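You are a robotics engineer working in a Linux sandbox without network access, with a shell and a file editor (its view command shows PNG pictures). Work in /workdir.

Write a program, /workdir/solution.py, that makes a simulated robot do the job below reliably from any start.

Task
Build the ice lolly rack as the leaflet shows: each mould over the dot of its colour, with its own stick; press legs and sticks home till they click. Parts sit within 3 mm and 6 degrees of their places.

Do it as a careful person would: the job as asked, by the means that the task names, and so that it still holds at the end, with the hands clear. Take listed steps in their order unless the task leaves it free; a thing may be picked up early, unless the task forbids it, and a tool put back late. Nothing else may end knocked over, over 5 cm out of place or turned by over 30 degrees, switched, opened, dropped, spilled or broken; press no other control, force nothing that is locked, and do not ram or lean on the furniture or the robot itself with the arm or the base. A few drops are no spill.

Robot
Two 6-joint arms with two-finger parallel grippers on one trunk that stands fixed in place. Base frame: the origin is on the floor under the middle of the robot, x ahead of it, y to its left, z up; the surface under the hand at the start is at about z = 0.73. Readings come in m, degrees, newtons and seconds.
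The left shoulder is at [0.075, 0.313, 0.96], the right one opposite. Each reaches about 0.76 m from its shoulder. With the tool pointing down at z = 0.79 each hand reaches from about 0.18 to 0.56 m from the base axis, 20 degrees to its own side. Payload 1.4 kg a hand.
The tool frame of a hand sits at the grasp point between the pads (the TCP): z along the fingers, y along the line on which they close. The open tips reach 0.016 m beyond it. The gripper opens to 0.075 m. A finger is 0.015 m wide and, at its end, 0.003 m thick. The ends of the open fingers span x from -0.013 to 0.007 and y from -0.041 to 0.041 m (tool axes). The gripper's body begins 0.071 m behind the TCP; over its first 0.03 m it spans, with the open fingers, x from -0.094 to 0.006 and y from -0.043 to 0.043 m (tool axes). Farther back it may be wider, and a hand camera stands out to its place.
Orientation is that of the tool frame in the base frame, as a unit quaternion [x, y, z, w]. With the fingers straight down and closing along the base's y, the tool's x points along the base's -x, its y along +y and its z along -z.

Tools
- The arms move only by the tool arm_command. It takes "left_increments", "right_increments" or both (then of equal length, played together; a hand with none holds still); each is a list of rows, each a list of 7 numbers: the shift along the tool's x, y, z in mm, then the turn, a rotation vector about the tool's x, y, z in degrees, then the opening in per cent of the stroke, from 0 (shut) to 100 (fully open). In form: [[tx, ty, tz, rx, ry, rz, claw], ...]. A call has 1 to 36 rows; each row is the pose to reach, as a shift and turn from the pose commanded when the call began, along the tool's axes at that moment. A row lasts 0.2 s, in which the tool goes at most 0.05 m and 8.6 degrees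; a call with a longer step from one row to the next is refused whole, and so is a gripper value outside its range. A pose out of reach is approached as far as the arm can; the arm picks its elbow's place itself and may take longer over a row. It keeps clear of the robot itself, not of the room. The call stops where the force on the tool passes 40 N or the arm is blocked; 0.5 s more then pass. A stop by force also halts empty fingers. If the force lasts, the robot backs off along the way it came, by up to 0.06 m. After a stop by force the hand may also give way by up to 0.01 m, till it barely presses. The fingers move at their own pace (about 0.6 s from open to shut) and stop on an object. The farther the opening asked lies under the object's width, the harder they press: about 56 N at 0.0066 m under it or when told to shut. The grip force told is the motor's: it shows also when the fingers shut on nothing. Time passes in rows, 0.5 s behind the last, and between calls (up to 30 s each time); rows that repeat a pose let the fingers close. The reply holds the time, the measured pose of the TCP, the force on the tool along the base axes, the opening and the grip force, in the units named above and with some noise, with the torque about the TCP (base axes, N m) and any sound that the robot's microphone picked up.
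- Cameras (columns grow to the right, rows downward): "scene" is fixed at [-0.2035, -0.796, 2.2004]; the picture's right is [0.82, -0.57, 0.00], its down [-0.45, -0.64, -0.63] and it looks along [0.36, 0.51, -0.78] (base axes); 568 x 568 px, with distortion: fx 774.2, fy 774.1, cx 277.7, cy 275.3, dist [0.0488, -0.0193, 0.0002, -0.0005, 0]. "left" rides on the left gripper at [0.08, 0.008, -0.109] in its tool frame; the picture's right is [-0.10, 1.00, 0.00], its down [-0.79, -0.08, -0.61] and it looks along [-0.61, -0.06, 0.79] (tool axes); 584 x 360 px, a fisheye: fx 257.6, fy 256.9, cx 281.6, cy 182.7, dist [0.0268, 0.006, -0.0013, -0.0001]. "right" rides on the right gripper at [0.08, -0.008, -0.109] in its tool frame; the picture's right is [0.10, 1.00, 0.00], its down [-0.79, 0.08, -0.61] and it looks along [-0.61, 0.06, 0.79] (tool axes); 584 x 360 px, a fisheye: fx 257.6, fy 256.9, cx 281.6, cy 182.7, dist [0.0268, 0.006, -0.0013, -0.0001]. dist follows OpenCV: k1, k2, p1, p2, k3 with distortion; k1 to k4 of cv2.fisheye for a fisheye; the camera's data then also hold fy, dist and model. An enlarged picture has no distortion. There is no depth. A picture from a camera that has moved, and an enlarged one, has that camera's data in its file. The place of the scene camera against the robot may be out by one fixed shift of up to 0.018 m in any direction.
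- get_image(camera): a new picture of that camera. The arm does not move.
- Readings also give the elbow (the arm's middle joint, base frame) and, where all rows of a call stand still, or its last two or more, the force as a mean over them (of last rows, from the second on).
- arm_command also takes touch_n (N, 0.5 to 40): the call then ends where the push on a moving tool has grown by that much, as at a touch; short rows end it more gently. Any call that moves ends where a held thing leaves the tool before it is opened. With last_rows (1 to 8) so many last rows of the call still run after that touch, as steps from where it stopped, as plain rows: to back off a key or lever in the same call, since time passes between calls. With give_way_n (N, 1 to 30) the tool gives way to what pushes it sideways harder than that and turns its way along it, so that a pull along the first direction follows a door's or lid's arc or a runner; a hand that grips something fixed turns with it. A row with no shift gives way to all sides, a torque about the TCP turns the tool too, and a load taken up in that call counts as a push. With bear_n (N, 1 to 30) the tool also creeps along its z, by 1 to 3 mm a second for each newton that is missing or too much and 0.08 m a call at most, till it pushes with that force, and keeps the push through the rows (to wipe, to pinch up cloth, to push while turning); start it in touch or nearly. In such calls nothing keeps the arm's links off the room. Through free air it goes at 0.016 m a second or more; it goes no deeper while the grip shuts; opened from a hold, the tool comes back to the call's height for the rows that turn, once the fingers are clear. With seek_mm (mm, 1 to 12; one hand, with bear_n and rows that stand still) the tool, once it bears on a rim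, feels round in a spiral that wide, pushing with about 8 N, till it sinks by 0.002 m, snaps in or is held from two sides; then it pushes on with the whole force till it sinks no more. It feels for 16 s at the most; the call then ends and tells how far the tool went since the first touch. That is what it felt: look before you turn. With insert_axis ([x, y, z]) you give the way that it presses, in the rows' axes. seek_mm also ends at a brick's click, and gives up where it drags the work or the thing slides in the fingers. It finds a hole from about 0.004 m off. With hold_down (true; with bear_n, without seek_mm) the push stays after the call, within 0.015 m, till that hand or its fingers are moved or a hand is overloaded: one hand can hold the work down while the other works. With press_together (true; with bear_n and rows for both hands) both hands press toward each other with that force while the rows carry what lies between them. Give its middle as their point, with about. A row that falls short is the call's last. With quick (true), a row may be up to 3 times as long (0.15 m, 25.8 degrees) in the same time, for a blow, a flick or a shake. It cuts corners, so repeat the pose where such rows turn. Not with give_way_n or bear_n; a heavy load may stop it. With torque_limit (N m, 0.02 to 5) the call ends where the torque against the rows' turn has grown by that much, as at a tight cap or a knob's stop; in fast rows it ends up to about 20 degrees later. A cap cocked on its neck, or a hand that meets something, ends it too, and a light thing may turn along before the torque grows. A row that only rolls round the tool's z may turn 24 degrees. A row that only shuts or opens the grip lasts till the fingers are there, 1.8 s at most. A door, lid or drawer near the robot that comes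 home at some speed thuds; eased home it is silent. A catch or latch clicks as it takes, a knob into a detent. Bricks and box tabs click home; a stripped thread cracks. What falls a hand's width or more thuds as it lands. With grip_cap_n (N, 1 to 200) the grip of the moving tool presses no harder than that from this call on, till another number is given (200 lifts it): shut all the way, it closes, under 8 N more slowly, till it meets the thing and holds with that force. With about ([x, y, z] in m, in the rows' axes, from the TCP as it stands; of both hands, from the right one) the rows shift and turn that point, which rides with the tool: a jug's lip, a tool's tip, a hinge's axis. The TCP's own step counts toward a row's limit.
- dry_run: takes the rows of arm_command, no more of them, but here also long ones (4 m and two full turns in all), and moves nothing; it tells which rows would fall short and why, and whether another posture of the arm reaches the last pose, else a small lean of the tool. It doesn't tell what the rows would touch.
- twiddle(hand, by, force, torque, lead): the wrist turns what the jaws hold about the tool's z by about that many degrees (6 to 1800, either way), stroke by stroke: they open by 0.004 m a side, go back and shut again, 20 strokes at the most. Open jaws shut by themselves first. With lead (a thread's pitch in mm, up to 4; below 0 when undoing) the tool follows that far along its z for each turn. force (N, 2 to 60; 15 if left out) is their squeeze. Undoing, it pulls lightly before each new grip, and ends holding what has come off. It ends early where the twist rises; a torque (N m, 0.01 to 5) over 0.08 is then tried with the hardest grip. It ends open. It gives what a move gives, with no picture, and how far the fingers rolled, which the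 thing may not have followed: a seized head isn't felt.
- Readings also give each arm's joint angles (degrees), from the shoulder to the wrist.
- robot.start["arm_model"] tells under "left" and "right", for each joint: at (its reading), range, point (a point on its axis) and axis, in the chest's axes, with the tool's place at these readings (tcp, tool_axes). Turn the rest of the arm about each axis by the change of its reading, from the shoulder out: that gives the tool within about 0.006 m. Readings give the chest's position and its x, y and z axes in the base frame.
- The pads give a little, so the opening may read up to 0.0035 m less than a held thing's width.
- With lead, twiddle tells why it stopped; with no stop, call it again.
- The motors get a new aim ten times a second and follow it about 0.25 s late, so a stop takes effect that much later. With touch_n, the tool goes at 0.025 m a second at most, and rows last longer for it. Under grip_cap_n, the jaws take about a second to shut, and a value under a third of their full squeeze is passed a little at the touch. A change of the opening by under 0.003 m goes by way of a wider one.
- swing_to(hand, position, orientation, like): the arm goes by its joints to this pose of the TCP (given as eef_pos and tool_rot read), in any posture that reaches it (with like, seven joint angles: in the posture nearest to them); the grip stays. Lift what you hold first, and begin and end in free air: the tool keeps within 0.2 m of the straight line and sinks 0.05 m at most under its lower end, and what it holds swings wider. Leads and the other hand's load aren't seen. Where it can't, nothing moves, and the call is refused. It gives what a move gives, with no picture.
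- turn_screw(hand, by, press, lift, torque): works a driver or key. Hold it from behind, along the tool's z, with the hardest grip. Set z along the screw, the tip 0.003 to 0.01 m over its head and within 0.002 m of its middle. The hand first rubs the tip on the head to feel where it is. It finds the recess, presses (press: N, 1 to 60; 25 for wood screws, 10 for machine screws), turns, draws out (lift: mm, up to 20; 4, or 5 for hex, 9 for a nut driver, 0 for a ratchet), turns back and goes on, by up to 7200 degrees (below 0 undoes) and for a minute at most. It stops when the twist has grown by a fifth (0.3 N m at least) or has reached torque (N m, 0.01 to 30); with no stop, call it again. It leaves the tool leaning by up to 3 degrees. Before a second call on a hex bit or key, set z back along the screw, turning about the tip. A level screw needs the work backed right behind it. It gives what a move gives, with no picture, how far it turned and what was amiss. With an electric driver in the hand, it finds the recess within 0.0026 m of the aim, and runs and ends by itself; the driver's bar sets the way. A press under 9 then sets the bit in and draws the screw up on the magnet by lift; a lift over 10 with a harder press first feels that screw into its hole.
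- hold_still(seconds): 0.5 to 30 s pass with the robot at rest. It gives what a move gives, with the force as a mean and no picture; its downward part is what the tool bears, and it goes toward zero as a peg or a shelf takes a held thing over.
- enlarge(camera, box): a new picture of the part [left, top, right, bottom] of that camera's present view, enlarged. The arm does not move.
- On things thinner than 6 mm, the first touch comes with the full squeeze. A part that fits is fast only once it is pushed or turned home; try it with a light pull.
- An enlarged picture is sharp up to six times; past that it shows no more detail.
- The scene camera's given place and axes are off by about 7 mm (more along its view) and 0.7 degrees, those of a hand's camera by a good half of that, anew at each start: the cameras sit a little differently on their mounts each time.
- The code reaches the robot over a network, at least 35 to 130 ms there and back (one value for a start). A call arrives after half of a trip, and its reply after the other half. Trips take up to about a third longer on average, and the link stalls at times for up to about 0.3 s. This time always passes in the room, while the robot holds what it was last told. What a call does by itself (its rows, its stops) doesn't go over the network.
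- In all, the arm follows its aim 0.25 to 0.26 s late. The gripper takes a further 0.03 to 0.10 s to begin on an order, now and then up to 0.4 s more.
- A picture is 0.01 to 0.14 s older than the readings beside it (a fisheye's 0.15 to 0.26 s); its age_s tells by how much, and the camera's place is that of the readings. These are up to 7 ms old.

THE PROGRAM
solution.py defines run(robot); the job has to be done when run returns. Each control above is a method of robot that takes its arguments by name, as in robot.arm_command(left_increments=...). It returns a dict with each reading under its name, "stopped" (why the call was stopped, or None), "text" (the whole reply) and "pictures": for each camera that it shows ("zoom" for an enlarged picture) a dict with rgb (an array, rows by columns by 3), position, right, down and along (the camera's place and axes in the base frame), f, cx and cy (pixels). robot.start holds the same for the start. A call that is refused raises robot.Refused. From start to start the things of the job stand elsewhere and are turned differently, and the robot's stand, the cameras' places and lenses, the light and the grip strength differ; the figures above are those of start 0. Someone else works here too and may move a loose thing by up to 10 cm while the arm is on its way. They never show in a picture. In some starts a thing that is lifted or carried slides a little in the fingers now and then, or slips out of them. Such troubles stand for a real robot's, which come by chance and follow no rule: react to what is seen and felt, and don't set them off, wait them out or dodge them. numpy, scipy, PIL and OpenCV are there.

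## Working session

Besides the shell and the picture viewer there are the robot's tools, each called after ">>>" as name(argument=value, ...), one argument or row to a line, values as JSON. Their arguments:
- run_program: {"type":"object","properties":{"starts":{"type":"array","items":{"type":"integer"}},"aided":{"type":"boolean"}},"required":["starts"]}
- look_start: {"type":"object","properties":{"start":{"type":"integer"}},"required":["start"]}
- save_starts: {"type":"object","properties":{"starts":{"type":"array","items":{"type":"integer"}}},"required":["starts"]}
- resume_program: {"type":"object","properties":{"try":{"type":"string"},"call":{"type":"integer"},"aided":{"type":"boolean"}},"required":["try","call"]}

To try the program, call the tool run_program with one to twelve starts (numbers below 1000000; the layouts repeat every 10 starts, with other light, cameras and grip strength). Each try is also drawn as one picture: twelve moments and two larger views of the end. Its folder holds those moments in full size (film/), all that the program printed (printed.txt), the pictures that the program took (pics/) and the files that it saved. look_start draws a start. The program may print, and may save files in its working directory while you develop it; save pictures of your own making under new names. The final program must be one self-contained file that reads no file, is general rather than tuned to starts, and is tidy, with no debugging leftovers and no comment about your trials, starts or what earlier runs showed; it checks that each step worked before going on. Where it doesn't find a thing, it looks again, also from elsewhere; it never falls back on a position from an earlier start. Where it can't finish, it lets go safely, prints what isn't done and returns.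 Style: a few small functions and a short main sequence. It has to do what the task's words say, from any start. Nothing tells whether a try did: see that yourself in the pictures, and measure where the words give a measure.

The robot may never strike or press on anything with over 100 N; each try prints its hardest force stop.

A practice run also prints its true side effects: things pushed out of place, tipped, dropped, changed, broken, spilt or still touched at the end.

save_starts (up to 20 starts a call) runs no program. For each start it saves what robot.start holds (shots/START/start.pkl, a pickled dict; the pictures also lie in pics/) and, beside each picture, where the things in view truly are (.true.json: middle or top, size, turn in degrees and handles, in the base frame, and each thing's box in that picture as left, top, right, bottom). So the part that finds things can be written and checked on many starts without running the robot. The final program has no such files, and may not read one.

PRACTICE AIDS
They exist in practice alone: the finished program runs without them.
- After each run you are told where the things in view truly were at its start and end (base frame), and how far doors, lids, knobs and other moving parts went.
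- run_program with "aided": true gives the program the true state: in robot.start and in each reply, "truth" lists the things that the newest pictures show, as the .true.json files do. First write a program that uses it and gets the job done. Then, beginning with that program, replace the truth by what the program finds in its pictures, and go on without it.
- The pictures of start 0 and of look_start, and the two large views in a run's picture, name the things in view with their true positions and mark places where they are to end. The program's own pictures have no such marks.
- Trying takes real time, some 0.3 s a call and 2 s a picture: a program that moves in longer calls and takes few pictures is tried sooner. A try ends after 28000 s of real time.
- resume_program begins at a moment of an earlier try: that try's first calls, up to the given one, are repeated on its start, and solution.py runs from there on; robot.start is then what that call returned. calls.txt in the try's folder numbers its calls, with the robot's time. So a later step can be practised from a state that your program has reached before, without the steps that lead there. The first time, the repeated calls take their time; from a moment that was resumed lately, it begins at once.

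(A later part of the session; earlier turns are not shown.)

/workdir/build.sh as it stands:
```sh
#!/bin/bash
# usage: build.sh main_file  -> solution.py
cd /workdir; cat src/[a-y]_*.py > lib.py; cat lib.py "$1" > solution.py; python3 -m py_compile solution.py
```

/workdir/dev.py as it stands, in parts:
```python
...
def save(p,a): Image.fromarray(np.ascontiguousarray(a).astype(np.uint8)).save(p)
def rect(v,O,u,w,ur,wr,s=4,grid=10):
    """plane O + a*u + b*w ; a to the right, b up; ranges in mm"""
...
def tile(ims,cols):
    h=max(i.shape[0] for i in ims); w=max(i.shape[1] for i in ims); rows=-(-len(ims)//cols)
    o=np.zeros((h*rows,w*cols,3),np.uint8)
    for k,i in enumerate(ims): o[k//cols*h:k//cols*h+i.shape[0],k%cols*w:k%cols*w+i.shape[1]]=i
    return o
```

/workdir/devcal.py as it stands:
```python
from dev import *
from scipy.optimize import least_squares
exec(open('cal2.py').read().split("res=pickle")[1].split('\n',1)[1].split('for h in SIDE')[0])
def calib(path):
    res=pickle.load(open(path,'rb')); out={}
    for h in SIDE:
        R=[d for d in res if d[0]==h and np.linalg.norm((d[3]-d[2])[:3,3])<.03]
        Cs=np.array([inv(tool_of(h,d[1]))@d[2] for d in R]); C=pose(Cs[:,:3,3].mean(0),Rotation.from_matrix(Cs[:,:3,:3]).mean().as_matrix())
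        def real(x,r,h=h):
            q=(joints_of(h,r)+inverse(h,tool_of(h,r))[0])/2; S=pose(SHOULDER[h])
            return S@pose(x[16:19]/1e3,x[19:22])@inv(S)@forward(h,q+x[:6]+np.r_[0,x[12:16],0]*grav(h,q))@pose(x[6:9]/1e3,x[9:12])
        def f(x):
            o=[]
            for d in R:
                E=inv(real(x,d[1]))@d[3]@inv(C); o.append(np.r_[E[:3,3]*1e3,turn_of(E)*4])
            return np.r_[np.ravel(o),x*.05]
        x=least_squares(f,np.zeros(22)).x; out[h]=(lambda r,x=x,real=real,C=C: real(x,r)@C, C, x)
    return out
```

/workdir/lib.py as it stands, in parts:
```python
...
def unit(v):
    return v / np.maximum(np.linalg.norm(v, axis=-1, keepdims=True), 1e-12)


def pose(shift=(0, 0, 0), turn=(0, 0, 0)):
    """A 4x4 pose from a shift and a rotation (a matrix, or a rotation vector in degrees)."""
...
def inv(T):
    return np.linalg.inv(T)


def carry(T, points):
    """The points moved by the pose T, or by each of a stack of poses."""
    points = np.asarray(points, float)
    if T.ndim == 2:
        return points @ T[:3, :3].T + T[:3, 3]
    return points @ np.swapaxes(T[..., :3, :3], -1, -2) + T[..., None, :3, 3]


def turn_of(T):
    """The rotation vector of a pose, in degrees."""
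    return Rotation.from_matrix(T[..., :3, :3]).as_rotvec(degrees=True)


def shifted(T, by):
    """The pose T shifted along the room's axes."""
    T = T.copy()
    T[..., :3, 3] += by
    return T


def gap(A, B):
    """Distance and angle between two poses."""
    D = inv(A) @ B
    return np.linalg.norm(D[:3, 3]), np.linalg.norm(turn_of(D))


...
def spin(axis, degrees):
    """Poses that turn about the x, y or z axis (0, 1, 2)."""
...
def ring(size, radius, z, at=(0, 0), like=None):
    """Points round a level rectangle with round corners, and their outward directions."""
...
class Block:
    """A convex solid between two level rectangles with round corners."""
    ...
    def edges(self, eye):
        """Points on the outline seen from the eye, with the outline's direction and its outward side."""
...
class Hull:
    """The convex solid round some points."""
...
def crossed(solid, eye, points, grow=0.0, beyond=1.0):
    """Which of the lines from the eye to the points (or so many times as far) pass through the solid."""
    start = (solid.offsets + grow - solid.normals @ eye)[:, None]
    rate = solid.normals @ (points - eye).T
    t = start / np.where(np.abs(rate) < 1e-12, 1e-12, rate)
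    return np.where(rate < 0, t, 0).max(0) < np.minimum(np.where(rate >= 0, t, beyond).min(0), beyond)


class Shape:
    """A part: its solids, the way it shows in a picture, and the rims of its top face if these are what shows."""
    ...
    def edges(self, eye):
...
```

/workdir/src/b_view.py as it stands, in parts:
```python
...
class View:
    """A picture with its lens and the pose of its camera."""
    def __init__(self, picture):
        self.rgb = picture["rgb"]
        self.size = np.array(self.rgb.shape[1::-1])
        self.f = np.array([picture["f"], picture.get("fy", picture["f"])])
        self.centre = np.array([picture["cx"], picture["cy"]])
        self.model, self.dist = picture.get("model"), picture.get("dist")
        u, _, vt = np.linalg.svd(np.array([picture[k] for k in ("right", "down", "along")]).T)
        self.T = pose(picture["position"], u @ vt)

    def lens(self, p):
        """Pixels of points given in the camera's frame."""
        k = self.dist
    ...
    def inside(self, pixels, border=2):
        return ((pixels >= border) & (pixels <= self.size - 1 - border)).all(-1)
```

View /workdir/v/c.png

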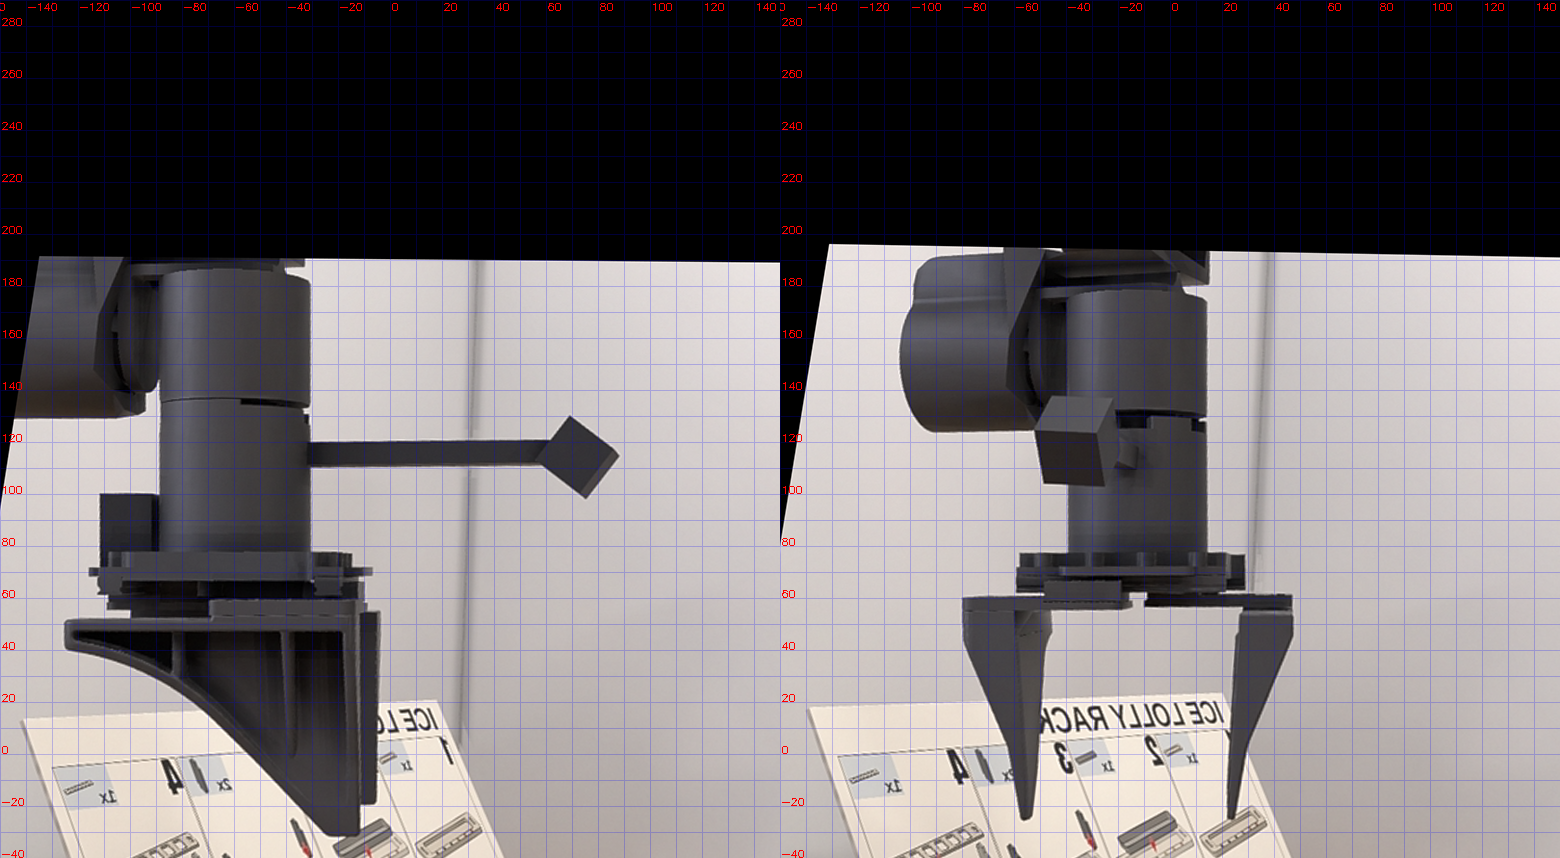

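View /workdir/v/d.png

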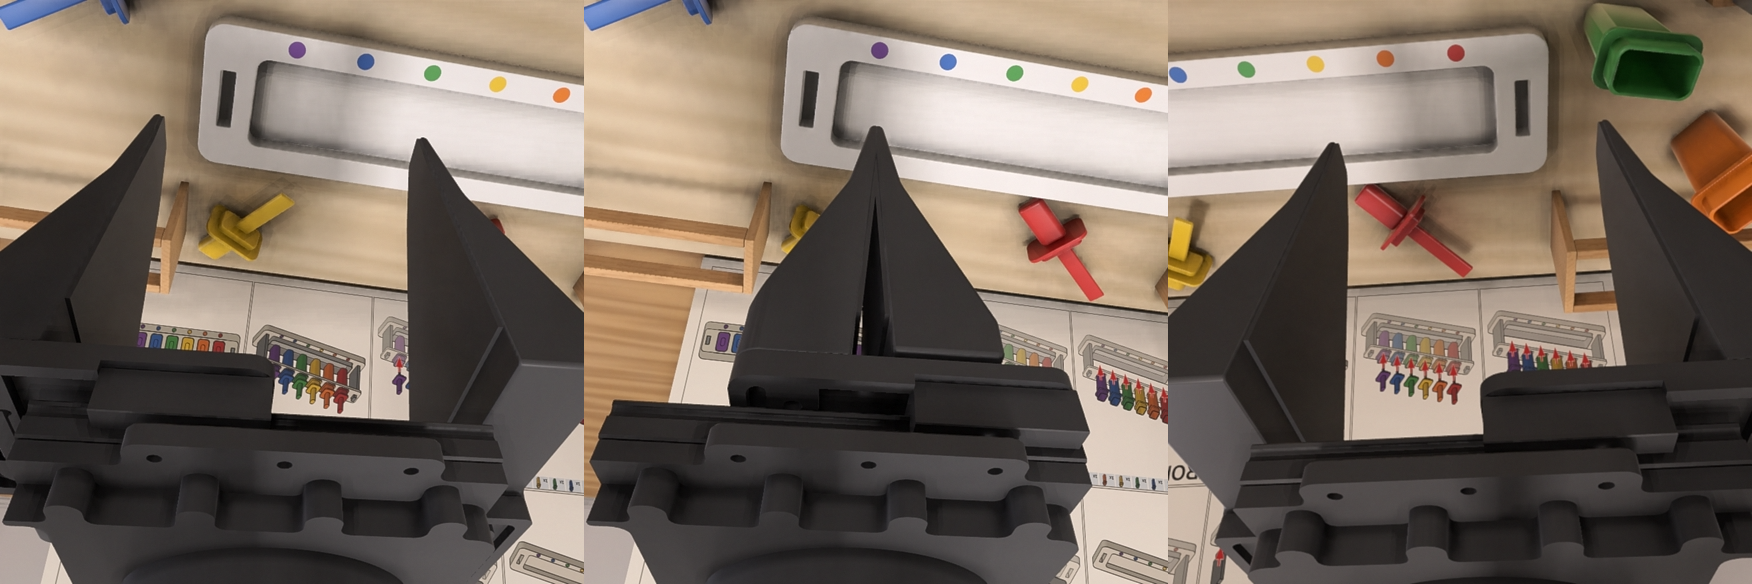

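```bash
cd /workdir; cat > src/e_fit.py <<'E'


# ---------------------------------------------------------------- fitting shapes to pictures

def sample(image, pixels):
    pixels = pixels.astype(np.float32)
    return cv2.remap(image, pixels[..., 0], pixels[..., 1], cv2.INTER_LINEAR, borderMode=cv2.BORDER_REPLICATE)


def hidden(blockers, eye, points, grow=0.0015):
    """Which points lie behind one of the blockers, a list of (pose, shape)."""
    behind = np.zeros(len(points), bool)
    for T, shape in blockers:
        back = inv(T)
        local_eye, local = carry(back, eye), carry(back, points)
        for solid in shape.solids:
            behind |= crossed(solid, local_eye, local, grow)
    return behind


def outline(view, shape, T):
    """The shape's edge points that this picture can show: in the room, in pixels, and their outward normals."""
    eye = view.T[:3, 3]
    points, along, out = shape.edges(carry(inv(T), eye))
    points = carry(T, points)
    keep = view.inside(view.pixels(points), 4)
    keep[keep] = ~hidden([b for b in view.blockers if b[1] is not shape or gap(b[0], T)[0] > 0.03], eye, points[keep])
    points, along, out = points[keep], along[keep] @ T[:3, :3].T, out[keep] @ T[:3, :3].T
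    pixels = view.pixels(points)
    normal = unit(view.pixels(points + 1e-4 * along) - pixels)[:, ::-1] * (1, -1)
    normal *= np.sign(((view.pixels(points + 1e-4 * out) - pixels) * normal).sum(1, keepdims=True))
    return points, pixels, normal


def nearest_edges(view, look, pixels, normal, reach):
    """How far along each normal the picture has an edge with that look on its inner side, and if it has one."""
    steps = np.arange(-reach - 2, reach + 3)
    line = pixels[:, None] + steps[:, None] * normal[:, None]
    rgb, like = sample(view.smooth, line), sample(view.likeness(look), line)
    slope = np.linalg.norm(rgb[:, 3:-1] - rgb[:, 1:-3], axis=2)
    drop = (like[:, :-4] - like[:, 4:]).clip(0) + (0.2 if look == "steel" else 0)
    score = np.sqrt(slope) * drop * np.exp(-0.7 * (steps[2:-2] / reach) ** 2)
    peak = (slope[:, 1:-1] >= slope[:, :-2]) & (slope[:, 1:-1] > slope[:, 2:])
    k, i = np.argmax(score[:, 1:-1] * peak, 1) + 1, np.arange(len(pixels))
    before, top, after = slope[i, k - 1], slope[i, k], slope[i, k + 1]
    offset = k - reach + 0.5 * (after - before) / np.maximum(2 * top - before - after, 1e-3)
    return offset, peak[i, k - 1] & (top > 5) & (drop[i, k] > 0.08)


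def fit(shape, look, T, views, spread, reach=0.006):
    """Move the pose T till the shape's outline lies on the edges in the pictures.

    spread is how far it may be off: mm and degrees along and about its own axes, or an information matrix.
    Returns the pose, the share of the outline that was found, and the information matrix of the pictures.
    """
    prior = np.diag(1 / np.square(spread, dtype=float)) if np.ndim(spread) == 1 else spread
    start, nudges = T, [pose(e[:3] / 1000, e[3:]) for e in 0.01 * np.eye(6)]
    for width in (reach, reach, reach / 2, reach / 2, reach / 4, reach / 4, 0, 0):
        rows, seen, met = [], 0, 0
        for view in views:
            points, pixels, normal = outline(view, shape, T)
            if len(points) < 10:
                continue
            scale = view.f[0] / np.linalg.norm(points.mean(0) - view.T[:3, 3])
            span = int(np.clip(max(width, 0.0008) * scale, 3, 60))
            offset, found = nearest_edges(view, look, pixels, normal, span)
            moved = carry(T @ np.array(nudges) @ inv(T), points)
            slope = ((view.pixels(moved) - pixels) * normal).sum(2).T / 0.01
            rows.append(np.c_[slope, offset, np.full(len(offset), max(span / 4, 0.6))][found])
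            seen += len(points)
            met += (found & (np.abs(offset) < max(1.0, 0.0005 * scale))).sum()
        if not rows or sum(map(len, rows)) < 10:
            return start, 0.0, np.zeros((6, 6))
        J, miss, noise = np.split(np.vstack(rows), [6, 7], axis=1)
        D = inv(start) @ T
        drift, step = np.r_[D[:3, 3] * 1000, turn_of(D)], np.zeros(6)
        for _ in range(5):
            weight = 0.15 / (noise ** 2 + (miss - J @ step[:, None]) ** 2)
            information = J.T @ (J * weight)
            step = np.linalg.solve(information + prior, (J * weight * miss).sum(0) - prior @ drift)
        T = T @ pose(step[:3] / 1000, step[3:])
    return T, met / seen, information
E
cat >> src/b_view.py <<'E'

    def likeness(self, look):
        """How much each pixel looks like that colour or material, from 0 to 1."""
        if look not in self.maps:
            self.maps[look] = likeness(self.smooth, look).astype(np.float32)
        return self.maps[look]


def ramp(value, low, high):
    return ((value - low) / (high - low)).clip(0, 1)


def likeness(rgb, look):
    hue, saturation, value = cv2.split(cv2.cvtColor(rgb / 255, cv2.COLOR_RGB2HSV))
    if look == "white":
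        return rgb.min(2) / 255
    if look == "dark":
        return ramp(value, 0.6, 0.25) * ramp(saturation, 0.45, 0.2)
    if look in ("grey", "steel"):
        return ramp((rgb[..., 2] + 5) / (rgb[..., 0] + 5), 0.75, 0.95) * ramp(saturation, 0.5, 0.3)
    middle, width, dull, vivid = COLOURS[look]
    off = np.abs((hue - middle + 180) % 360 - 180)
    return ramp(off, 1.5 * width, width) * ramp(saturation, dull, vivid) * ramp(value, 0.04, 0.1)


COLOURS = {"red": (356, 9, 0.35, 0.6), "orange": (22, 8, 0.5, 0.8), "yellow": (48, 8, 0.45, 0.7),
           "green": (118, 28, 0.15, 0.4), "blue": (218, 15, 0.35, 0.6), "purple": (280, 20, 0.2, 0.45)}
E
python3 - <<'E'
import re
p='/workdir/src/b_view.py'; s=open(p).read()
s=s.replace('''        self.T = pose(picture["position"], u @ vt)
''','''        self.T = pose(picture["position"], u @ vt)
        self.smooth = cv2.GaussianBlur(self.rgb.astype(np.float32), (0, 0), 0.8)
        self.blockers, self.maps = [], {}
''')
open(p,'w').write(s)
E
cat >> dev.py <<'E'
def draw(v,items,scale=1,col=(255,0,255)):
    im=cv2.resize(v.rgb,None,fx=scale,fy=scale,interpolation=cv2.INTER_CUBIC)
    for T,shape in items:
        _,px,n=outline(v,shape,T)
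        for p in (px+.5)*scale-.5: cv2.circle(im,tuple(np.rint(p*16).astype(int)),12,col,-1,cv2.LINE_AA,4)
    return im
E
cat > t4.py <<'E'
from devcal import *
cal=calib('runs/005_start9/log_fit.pkl')
ex=pickle.load(open('runs/005_start9/extra.pkl','rb'))
def views(name):
    o=[]
    for e in ex:
        if e[0]==name: v=View(e[3][1]); v.T=cal[e[1]][0](e[2]); o.append(v)
    return o
def stick(p): return Shape([Block(0,p['z1'],(p['bt'],p['bw']),radius=.8),Block(p['z1'],p['z2'],(p['px'],p['py']),radius=4),Block(p['z2'],p['z3'],(p['cx'],p['cy']),radius=p['cr']),Block(p['z3'],96,(p['hx'],p['hy']),radius=p['hr'])])
def mould(p): return Shape([Block(0,p['z1'],(p['bx'],p['by']),(p['tx'],p['ty']),radius=p['br']),Block(p['z1'],p['z2'],(p['cx'],p['cy']),radius=p['cr']),Block(p['z2'],80,(p['nx'],p['ny']),radius=p['nr'])])
def refine(make,P,look,T,V):
    T,s,_=fit(make(P),look,T,V,[10]*6,.008); Ts=[fit(make(P),look,T,[v],[1,1,1,.3,.3,.3],.003)[0] for v in V]
    def cost(P):
        sh=make(P); c=0;n=0
        for v,Tv in zip(V,Ts):
            _,px,nr=outline(v,sh,Tv); o,f=nearest_edges(v,look,px,nr,7); c+=np.where(f,np.minimum(np.abs(o),3),3).sum(); n+=len(o)
        return c/n
    for step in (1,.5,.5,.3,.2,.1):
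        for k in P:
            c=cost(P)
            for d in (step,-step):
                while cost({**P,k:P[k]+d})<c: P[k]+=d; c=cost(P)
        T,s,_=fit(make(P),look,T,V,[10]*6,.002); Ts=[fit(make(P),look,T,[v],[.3,.3,.3,.1,.1,.1],.002)[0] for v in V]
    print({k:round(x,1) for k,x in P.items()},c,s,carry(T,[0,0,.048 if make is stick else .04])*1e3,np.degrees(np.arccos(T[2,2])))
    for v in V: Tv,s,I=fit(make(P),look,T,[v],[10]*6,.003); print(s,(Tv-T)[:3,3]*1e3,turn_of(inv(T)@Tv),np.sqrt(np.diag(np.linalg.inv(I))))
    return [draw(v,[(Tv,make(P))]) for v,Tv in zip(V,Ts)]
a=refine(stick,dict(z1=55,z2=61,z3=64,bt=2.5,bw=12,px=18.5,py=34,cx=28,cy=46,cr=6,hx=12,hy=22,hr=4),'purple',pose([.363,-.449,.758])@spin(2,-33+180)@spin(1,104)@pose([0,0,-.048]),views('stick2'))
b=refine(mould,dict(z1=66,z2=69,bx=18,by=30,tx=24,ty=40,br=5,cx=30,cy=48,cr=7,nx=24,ny=40,nr=5),'orange',pose([.389,.191,.741])@spin(2,46),views('mould'))
save('v/a.png',tile(a[2:5]+b[:3],3))
E
./build.sh exp/e2.py; time python3 t4.py
```

```text
{'z1': 54.8, 'z2': 61, 'z3': 63.1, 'bt': 2.5, 'bw': 11.8, 'px': 15.0, 'py': 30.3, 'cx': 28.8, 'cy': 45.9, 'cr': 8.8, 'hx': 11.7, 'hy': 19.5, 'hr': 5.8} 1.2999483242948449 0.4718526100307062 [ 363.79 -452.13  758.83] 104.40168430488733
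0.7793103448275862 [-0.89 -0.81 -4.73] [ 0.94 -3.17  1.98] [1.1  0.3  1.04 0.16 0.46 1.49]
0.5808383233532934 [-0.17  1.97  1.43] [ 0.56 -0.76 -0.22] [2.77 2.59 0.42 0.96 1.09 2.02]
0.7529411764705882 [ 4.68  5.3  -6.73] [-0.03 -0.45 -3.84] [0.76 0.67 0.1  0.49 0.57 1.09]
0.7068965517241379 [-1.73 -0.55  5.81] [0.73 1.39 0.76] [1.62 0.51 0.14 0.24 0.68 2.45]
0.7528735632183908 [-0.96 -3.02 -8.25] [ 1.3  -3.8   1.15] [0.96 0.21 0.12 0.18 0.72 5.4 ]
0.7866666666666666 [ 0.51 -0.72  4.07] [ 0.18 -0.06  0.75] [1.55 0.13 0.81 0.15 0.65 1.31]
{'z1': 66.3, 'z2': 66.3, 'bx': 16.9, 'by': 31.0, 'tx': 22, 'ty': 38.0, 'br': 4, 'cx': 29.8, 'cy': 48, 'cr': 6.8, 'nx': 24, 'ny': 40.6, 'nr': 5.2} 1.008447584527656 0.6631578947368421 [389.   190.89 781.65] 2.9880011699193143
0.8 [-3.07 -1.26  2.64] [0.21 4.33 0.68] [17.99  5.55  3.01  3.47 13.16  5.93]
1.0 [-1.77  4.34  0.51] [ 1.87 -1.99 -0.2 ] [4.06 1.68 1.11 1.36 2.79 1.53]
0.6888888888888889 [-1.79 -1.53 -2.  ] [ 1.19  1.94 -0.21] [1.7  3.6  1.18 1.64 1.47 0.65]
1.0 [-1.1  -1.18  0.64] [ 0.02  1.4  -0.03] [4.25 4.22 1.78 2.98 3.62 0.52]
0.96875 [-3.1   0.01  0.3 ] [ 1.95  1.87 -0.42] [5.92 3.09 1.66 2.62 4.81 1.21]
1.0 [-2.06  0.71  0.64] [1.6  0.12 0.25] [9.09 7.17 2.27 6.05 7.56 1.28]
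real	0m10.709s
user	0m10.730s
sys	0m0.124s
```

View /workdir/v/a.png

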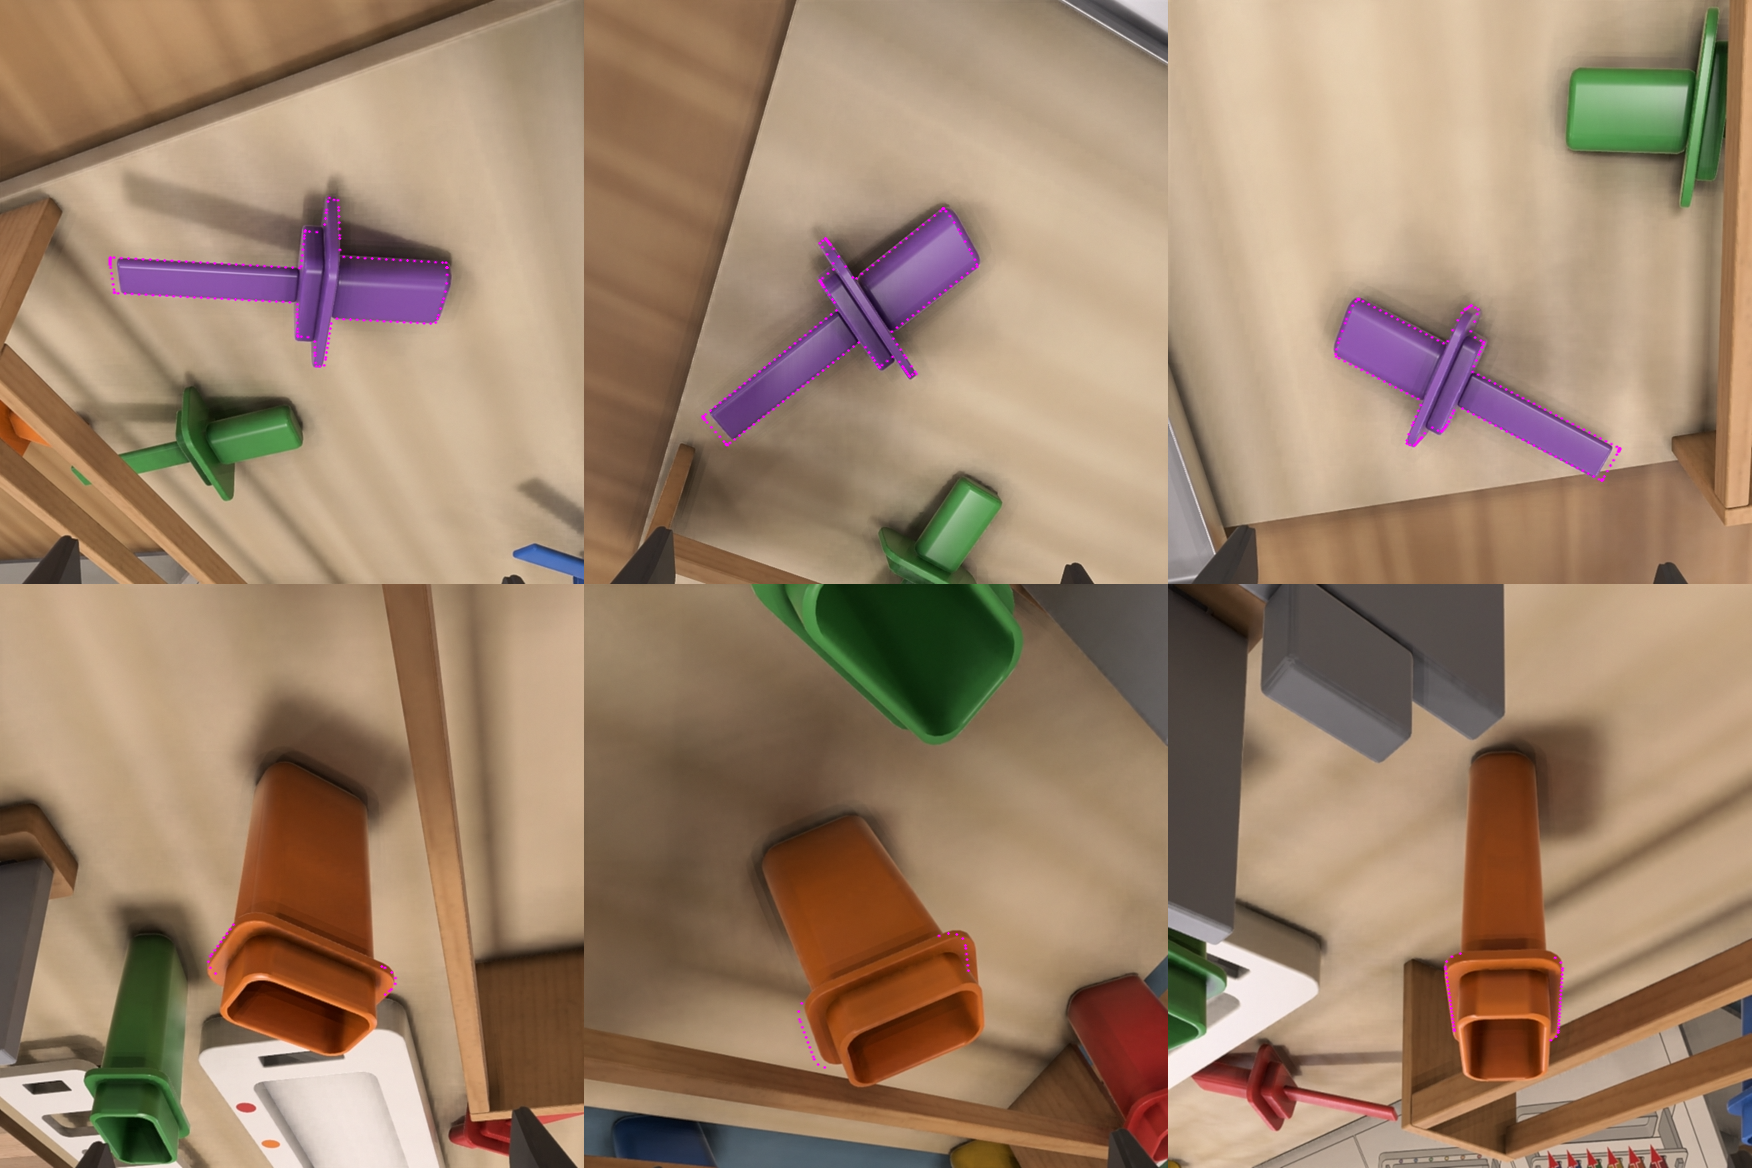

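```bash
cd /workdir; cat > shapefit.py <<'E'
from devcal import *
from scipy.spatial import cKDTree
def refine(make,P,look,T,V,sig=(1,.3),fixed=()):
    T,s,_=fit(make(P),look,T,V,[10]*6,.008); keys=[k for k in P if k not in fixed]; nv=len(V); dv=np.zeros((nv,6)); P0=dict(P)
    mv=lambda x: pose(x[:3]/1e3,x[3:]); V0=[v.T.copy() for v in V]
    for span in (14,12,10,8,6,4,4,3,3):
        sh=make(P); shs=[make({**P,k:P[k]+.05}) for k in keys]; J=[];R=[]
        for j,v in enumerate(V):
            pts,px,nr=outline(v,sh,T); o,f=nearest_edges(v,look,px,nr,span); tg=(px+o[:,None]*nr)[f]
            def res(sh,T):
                _,px,nr=outline(v,sh,T); i=cKDTree(px).query(tg-(o[:,None]*nr)[f])[1]; return ((px[i]-tg)*nr[i]).sum(1)
            r=-o[f]; A=np.zeros((len(r),len(keys)+6+6*nv))
            for k,s2 in enumerate(shs):
                d=(res(s2,T)-r)/.05; A[:,k]=np.where(np.abs(d)<8,d,0)
            for k,e in enumerate(np.eye(6)*.01):
                A[:,len(keys)+k]=((v.pixels(carry(T@mv(e)@inv(T),pts))-px)*nr).sum(1)[f]/.01
                M=pose(T[:3,3]); A[:,len(keys)+6+6*j+k]=((v.pixels(carry(M@mv(e)@inv(M),pts))-px)*nr).sum(1)[f]/.01
            J.append(A);R.append(r)
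        J=np.vstack(J);R=np.concatenate(R); w=.3/((span/4)**2+R**2)
        pw=np.r_[[.3]*len(keys),[.01]*6,np.tile([1/sig[0]**2]*3+[1/sig[1]**2]*3,nv)]; x0=np.r_[[0]*len(keys),[0]*6,dv.ravel()]
        x=-np.linalg.solve(J.T@(J*w[:,None])+np.diag(pw),J.T@(R*w)+pw*x0)
        for k,d in zip(keys,x): P[k]+=float(d)
        T=T@mv(x[len(keys):len(keys)+6]); dv+=x[len(keys)+6:].reshape(-1,6); M=pose(T[:3,3])
        for v,T0,d in zip(V,V0,dv): v.T=M@inv(mv(d))@inv(M)@T0
    print({k:round(x,1) for k,x in P.items()},np.median(np.abs(R)),T[:3,3]*1e3,np.degrees(np.arccos(T[2,2])));print(dv)
    for v in V: Tv,s,I=fit(make(P),look,T,[v],[10]*6,.003); print(round(s,2),(Tv-T)[:3,3]*1e3,turn_of(inv(T)@Tv),np.sqrt(np.diag(np.linalg.inv(I))))
    return [draw(v,[(T,make(P))]) for v in V]
E
cat > t4.py <<'E'
from shapefit import *
cal=calib('runs/005_start9/log_fit.pkl')
ex=pickle.load(open('runs/005_start9/extra.pkl','rb'))
def views(name):
    o=[]
    for e in ex:
        if e[0]==name: v=View(e[3][1]); v.T=cal[e[1]][0](e[2]); o.append(v)
    return o
def stick(p): return Shape([Block(p['z0'],p['z1'],(p['bt'],p['bw']),radius=.8),Block(p['z1'],0,(p['px'],p['py']),radius=4),Block(0,p['z2'],(p['cx'],p['cy']),radius=p['cr']),Block(p['z2'],p['z3']-1.5,(p['hx'],p['hy']),radius=p['hr']),Block(p['z3']-1.5,p['z3'],(p['hx'],p['hy']),(p['hx']-2,p['hy']-2),radius=3)])
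def mould(p): return Shape([Block(p['z0'],0,(p['bx'],p['by']),(p['tx'],p['ty']),radius=p['br']),Block(0,p['z1'],(p['cx'],p['cy']),radius=p['cr']),Block(p['z1'],p['z2'],(p['nx'],p['ny']),radius=p['nr'])])
a=refine(stick,dict(z0=-59,z1=-6,z2=3,z3=35,bt=2.5,bw=12,px=18.5,py=34,cx=28,cy=46,cr=6,hx=12,hy=21,hr=4),'purple',pose([.363,-.449,.758])@spin(2,-33+180)@spin(1,104)@pose([0,0,.012]),views('stick2'))
b=refine(mould,dict(z0=-66,z1=3,z2=14,bx=18,by=30,tx=24,ty=40,br=5,cx=30,cy=48,cr=7,nx=24,ny=40,nr=5),'orange',pose([.389,.191,.807])@spin(2,46),views('mould'))
save('v/a.png',tile(a[2:5]+b[:3],3)[::1,::1])
E
time python3 t4.py
```

```text
Traceback (most recent call last):
  File "/workdir/t4.py", line 11, in <module>
    a=refine(stick,dict(z0=-59,z1=-6,z2=3,z3=35,bt=2.5,bw=12,px=18.5,py=34,cx=28,cy=46,cr=6,hx=12,hy=21,hr=4),'purple',pose([.363,-.449,.758])@spin(2,-33+180)@spin(1,104)@pose([0,0,.012]),views('stick2'))
  File "/workdir/shapefit.py", line 14, in refine
    d=(res(s2,T)-r)/.05; A[:,k]=np.where(np.abs(d)<8,d,0)
       ~~~^^^^^^
  File "/workdir/shapefit.py", line 11, in res
    _,px,nr=outline(v,sh,T); i=cKDTree(px).query(tg-(o[:,None]*nr)[f])[1]; return ((px[i]-tg)*nr[i]).sum(1)
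                                                     ~~~~~~~~~^~~
ValueError: operands could not be broadcast together with shapes (152,1) (153,2) 

real	0m3.858s
user	0m3.889s
sys	0m0.156s
```

```bash
cd /workdir; sed -i 's/_,px,nr=outline(v,sh,T); i=cKDTree(px).query(tg-(o\[:,None\]\*nr)\[f\])\[1\]; return ((px\[i\]-tg)\*nr\[i\]).sum(1)/_,p2,n2=outline(v,sh,T); i=cKDTree(np.c_[p2,n2*10]).query(np.c_[px,nr*10][f])[1]; return ((p2[i]-tg)*nr[f]).sum(1)/' shapefit.py; time python3 t4.py
```

```text
{'z0': -58.0, 'z1': -5.7, 'z2': 2.6, 'z3': 37.2, 'bt': 2.6, 'bw': 11.8, 'px': 16.1, 'py': 32.7, 'cx': 27.4, 'cy': 45.8, 'cr': 7.0, 'hx': 8.3, 'hy': 19.7, 'hr': 3.9} 0.23722074925899506 [ 353.21 -445.53  755.61] 104.11450056317612
[[-0.78  0.48 -1.26  0.02  0.11  0.09]
 [-0.04 -0.23 -0.2   0.08  0.09  0.06]
 [ 0.55 -0.42  0.62 -0.1  -0.12 -0.02]
 [ 0.62  0.56  0.38  0.   -0.02  0.01]
 [ 0.17 -0.78  0.19  0.05 -0.01 -0.21]
 [-0.52  0.39  0.26 -0.05 -0.05  0.07]]
0.75 [ 0.16 -0.18 -0.23] [ 0.   -0.01  0.33] [1.47 0.42 1.02 0.19 0.45 1.31]
0.74 [0.   0.03 0.05] [ 0.07 -0.12 -0.5 ] [0.63 0.59 0.18 0.4  0.44 1.38]
0.87 [-0.17 -0.3   0.34] [0.29 0.38 0.38] [0.45 0.48 0.1  0.36 0.37 0.88]
0.79 [ 0.03 -0.   -0.05] [ 0.03  0.13 -0.64] [0.73 0.22 0.09 0.2  0.57 2.31]
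0.82 [0.02 0.02 0.08] [ 0.07 -0.18  0.26] [0.73 0.19 0.12 0.2  0.67 3.97]
0.98 [ 0.1  -0.07  0.3 ] [-0.01  0.3  -0.03] [0.9  0.08 0.54 0.14 0.53 1.05]
{'z0': -62.9, 'z1': 2.3, 'z2': 15.1, 'bx': 17.8, 'by': 33.8, 'tx': 23.2, 'ty': 39.9, 'br': 7.6, 'cx': 29.5, 'cy': 47.6, 'cr': 6.8, 'nx': 23.8, 'ny': 39.4, 'nr': 5.9} 0.24735210090875626 [387.47 190.46 807.43] 0.5630000153697166
[[ 0.19  0.33  0.32  0.17 -0.14  0.06]
 [-1.61  0.84 -0.1   0.09  0.12 -0.13]
 [ 1.07 -0.85 -1.8  -0.24  0.19 -0.07]
 [ 0.17 -0.08  0.3  -0.14  0.03  0.02]
 [ 0.57  0.51  0.52  0.18 -0.25  0.04]
 [-0.39 -0.76  0.77 -0.06  0.05  0.08]]
0.86 [-0.02 -0.04  0.02] [ 0.21 -0.32  0.15] [0.57 0.27 0.44 0.24 0.34 0.84]
0.96 [-0.04 -0.04  0.01] [ 0.08 -0.2  -0.83] [0.59 0.16 0.48 0.17 0.35 0.74]
0.77 [ 1.05 -1.06 -0.77] [-0.08  0.13 -0.23] [0.1  0.87 0.45 0.62 0.17 0.54]
0.69 [-0.13  0.04  0.12] [ 0.75  2.14 -0.23] [0.16 0.59 1.01 0.58 0.47 0.52]
0.96 [0.02 0.06 0.18] [-0.01 -0.02  0.05] [0.34 0.14 0.88 0.2  0.21 0.51]
0.86 [0.26 0.22 0.67] [ 5.82 -2.91  1.76] [0.24 0.13 1.08 0.6  0.24 0.54]
real	0m7.238s
user	0m9.013s
sys	0m0.144s
```

```bash
cd /workdir; cat > src/d_model.py <<'E'


def box(x, y, z):
    return Hull([(a, b, c) for a in x for b in y for c in z])


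HOLE_Y = [100, 60, 20, -20, -60, -100]
DOT_X, SLOT_Y = -37.7, 137

# The base's frame lies in the middle of its top face, with x across it and the dots on the side of -x.
BASE = Shape([Block(-18, 0, (91.7, 303.6), radius=12.5)],
             rims=[ring((91.7, 303.6), 12.5, 0)],
             holes=[ring((58.4, 242.3), 7.7, 0)] + [ring((37, 9.1), 1, 0, (0, y)) for y in (SLOT_Y, -SLOT_Y)]
             + [ring((9.6, 9.6), 4.8, 0, (DOT_X, y)) for y in HOLE_Y])
PLATE = Shape([Block(-6, 0, (56, 298), radius=8.5)],
              rims=[ring((56, 298), 8.5, 0)],
              holes=[ring((40.7, 25.1), 5, 0, (0, y)) for y in HOLE_Y]
              + [ring((21.3, 9.7), 1, 0, (0, y)) for y in (SLOT_Y, -SLOT_Y)])
PAN = Shape([Block(0, 23, (56, 240), radius=7)])
LEG = Shape([Block(-14, 0, (36, 8)), Block(0, 72, (56, 8)), Block(72, 82, (20, 8))])
MOULD = Shape([Block(-65, -63, (32, 16), (34, 18), radius=6), Block(-63, 0, (34, 18), (40, 23.6), radius=6.5),
               Block(0, 2.4, (48, 30), radius=7), Block(2.4, 15, (39.8, 23.9), radius=6)])
STICK = Shape([Block(-58, -5.8, (11.9, 2.6), radius=0.8), Block(-5.8, 0, (33, 17), radius=4),
               Block(0, 2.8, (46, 28), radius=7), Block(2.8, 36.3, (20, 9.6), radius=4),
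               Block(36.3, 37.8, (20, 9.6), (18, 7.6), radius=3.5)])
E
./build.sh exp/e2.py; cat > t5.py <<'E'
from devcal import *
cal=calib('runs/005_start9/log_fit.pkl')
ex=pickle.load(open('runs/005_start9/extra.pkl','rb'))
B=pose([.355,-.06,.759])
# scene views corrected by base+plate
def scene(i):
    d=pickle.load(open(f'shots/{i}/start.pkl','rb')); v=View(d['pictures']['scene'])
    c=[t for t in json.load(open(f'shots/{i}/pics/000_right.true.json'))['things'] if t['name']=='rack plate'][0]['centre']
    B=pose([c[0]+.125,c[1],.759]); both=Shape(BASE.solids,rims=[tuple(BASE.rim),(PLATE.rim[0]-[.125,0,0],PLATE.rim[1])])
    best=max((fit(both,'white',shifted(B,[a,b,0]),[v],[20,20,8,.5,.5,.5],.008) for a in(-.016,0,.016) for b in (-.016,0,.016)),key=lambda r:r[1])
    v.T=inv(best[0])@v.T; v.robot=inv(B); print(i,best[1],(best[0]-B)[:3,3]*1e3); return v
def wire(v,boxes,s,crop=None):
    im=cv2.resize(v.rgb,None,fx=s,fy=s,interpolation=cv2.INTER_CUBIC)
    for b in boxes:
        c=b.corners
        for i in range(len(c)):
            for j in range(i):
                if len(c)!=8 or bin(i^j).count('1')==1:
                    p=(v.pixels(np.linspace(c[i],c[j],12))+.5)*s-.5; cv2.polylines(im,[np.rint(p.clip(-9e3,9e3)*16).astype('i')],False,(255,0,255),1,cv2.LINE_AA,4)
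    return im if crop is None else im[int(crop[1]*s):int(crop[3]*s),int(crop[0]*s):int(crop[2]*s)]
def hand(e,k):
    v=View(e[3][k]); v.T=inv(B)@cal[e[1]][0](e[2]); return v
if __name__=='__main__':
    M=[e for e in ex if e[0]=='mould']; S=[e for e in ex if e[0].startswith('stick')]
    s9=scene(9)
    ims=[rect(hand(S[1],0),[0,-.42,0],X,Z,(40,180),(-40,80),4),rect(s9,[0,-.42,0],X,Z,(40,180),(-40,80),4),rect(hand(M[2],0),[0,.16,0],X,Z,(40,180),(-40,80),4),
      rect(hand(S[4],0),[0,0,-.018],-Y,X,(310,450),(40,160),4),rect(hand(M[2],1),[0,0,-.018],-Y,X,(-250,-110),(40,160),4),rect(hand(M[5],0),[0,0,-.018],-Y,X,(-480,-340),(40,160),4)]
    save('v/a.png',tile(ims,3))
E
python3 t5.py
```

```text
9 0.35176991150442477 [  5.84 -15.68   3.71]
```

View /workdir/v/a.png

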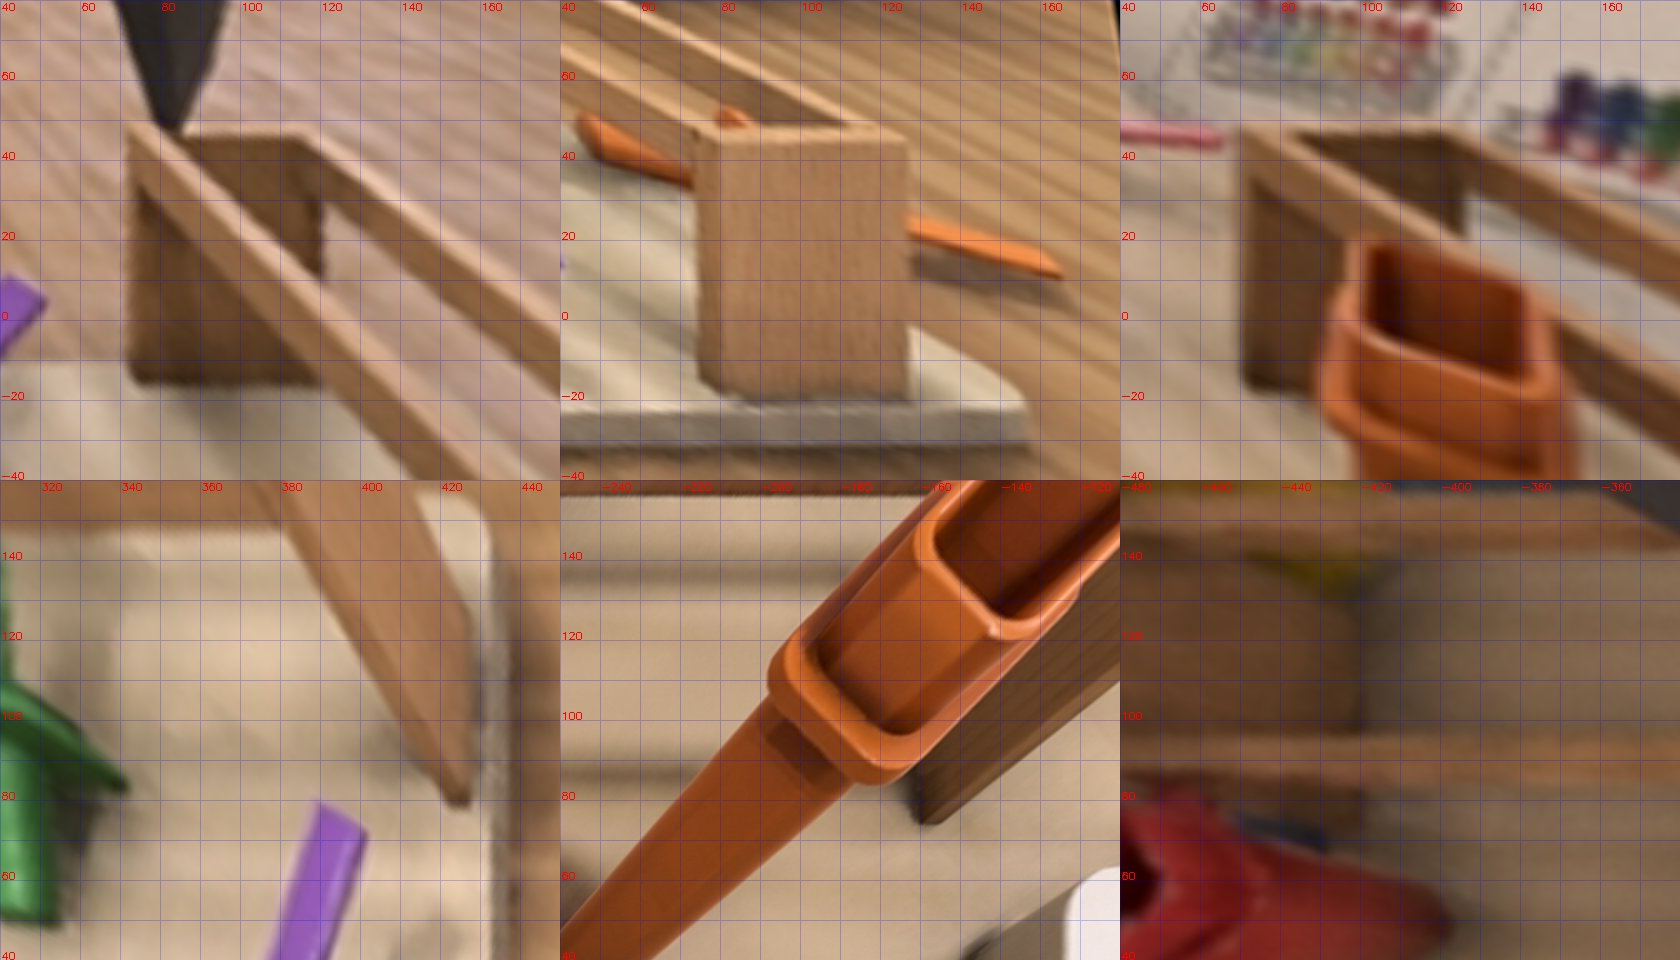

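```bash
cd /workdir; cat > t6.py <<'E'
from t5 import *
F=[box((-190,152),(-432,432),(-29,-18))]
for s,(a,b) in ((-1,(77,123)),(1,(74,126))):
    F+=[box((a,b),(s*y,s*(y+6)),(-18,47)) for y in(164,421)]+[box((x,x+8),(s*164,s*427),(38,47)) for x in (a,b-8)]
F+=[Hull([(x,y,z) for x,z in((157,-29),(160,-29),(290,270),(293,270)) for y in(-215,220)]), box((-165,215),(480,725),(-29,50)), box((-230,700),(-800,750),(-50,-29))]
ims=[]
for i,crop,s in ((1,(0,60,568,540),1.55),(4,(0,50,568,530),1.55),(9,(100,100,568,500),1.87),(8,(0,60,568,540),1.55)):
    v=scene(i); st=box((-150,180),(-420,420),(840,900)); st.corners=carry(v.robot,st.corners)
    ims.append(wire(v,F+[st],s,crop))
save('v/a.png',tile(ims,2))
E
python3 t6.py
```

```text
1 0.9830383480825958 [-5.93 10.19 -8.44]
4 0.5427728613569321 [ -0.67   0.21 -11.21]
9 0.35176991150442477 [  5.84 -15.68   3.71]
8 0.4889380530973451 [ -5.   -13.2    5.34]
```

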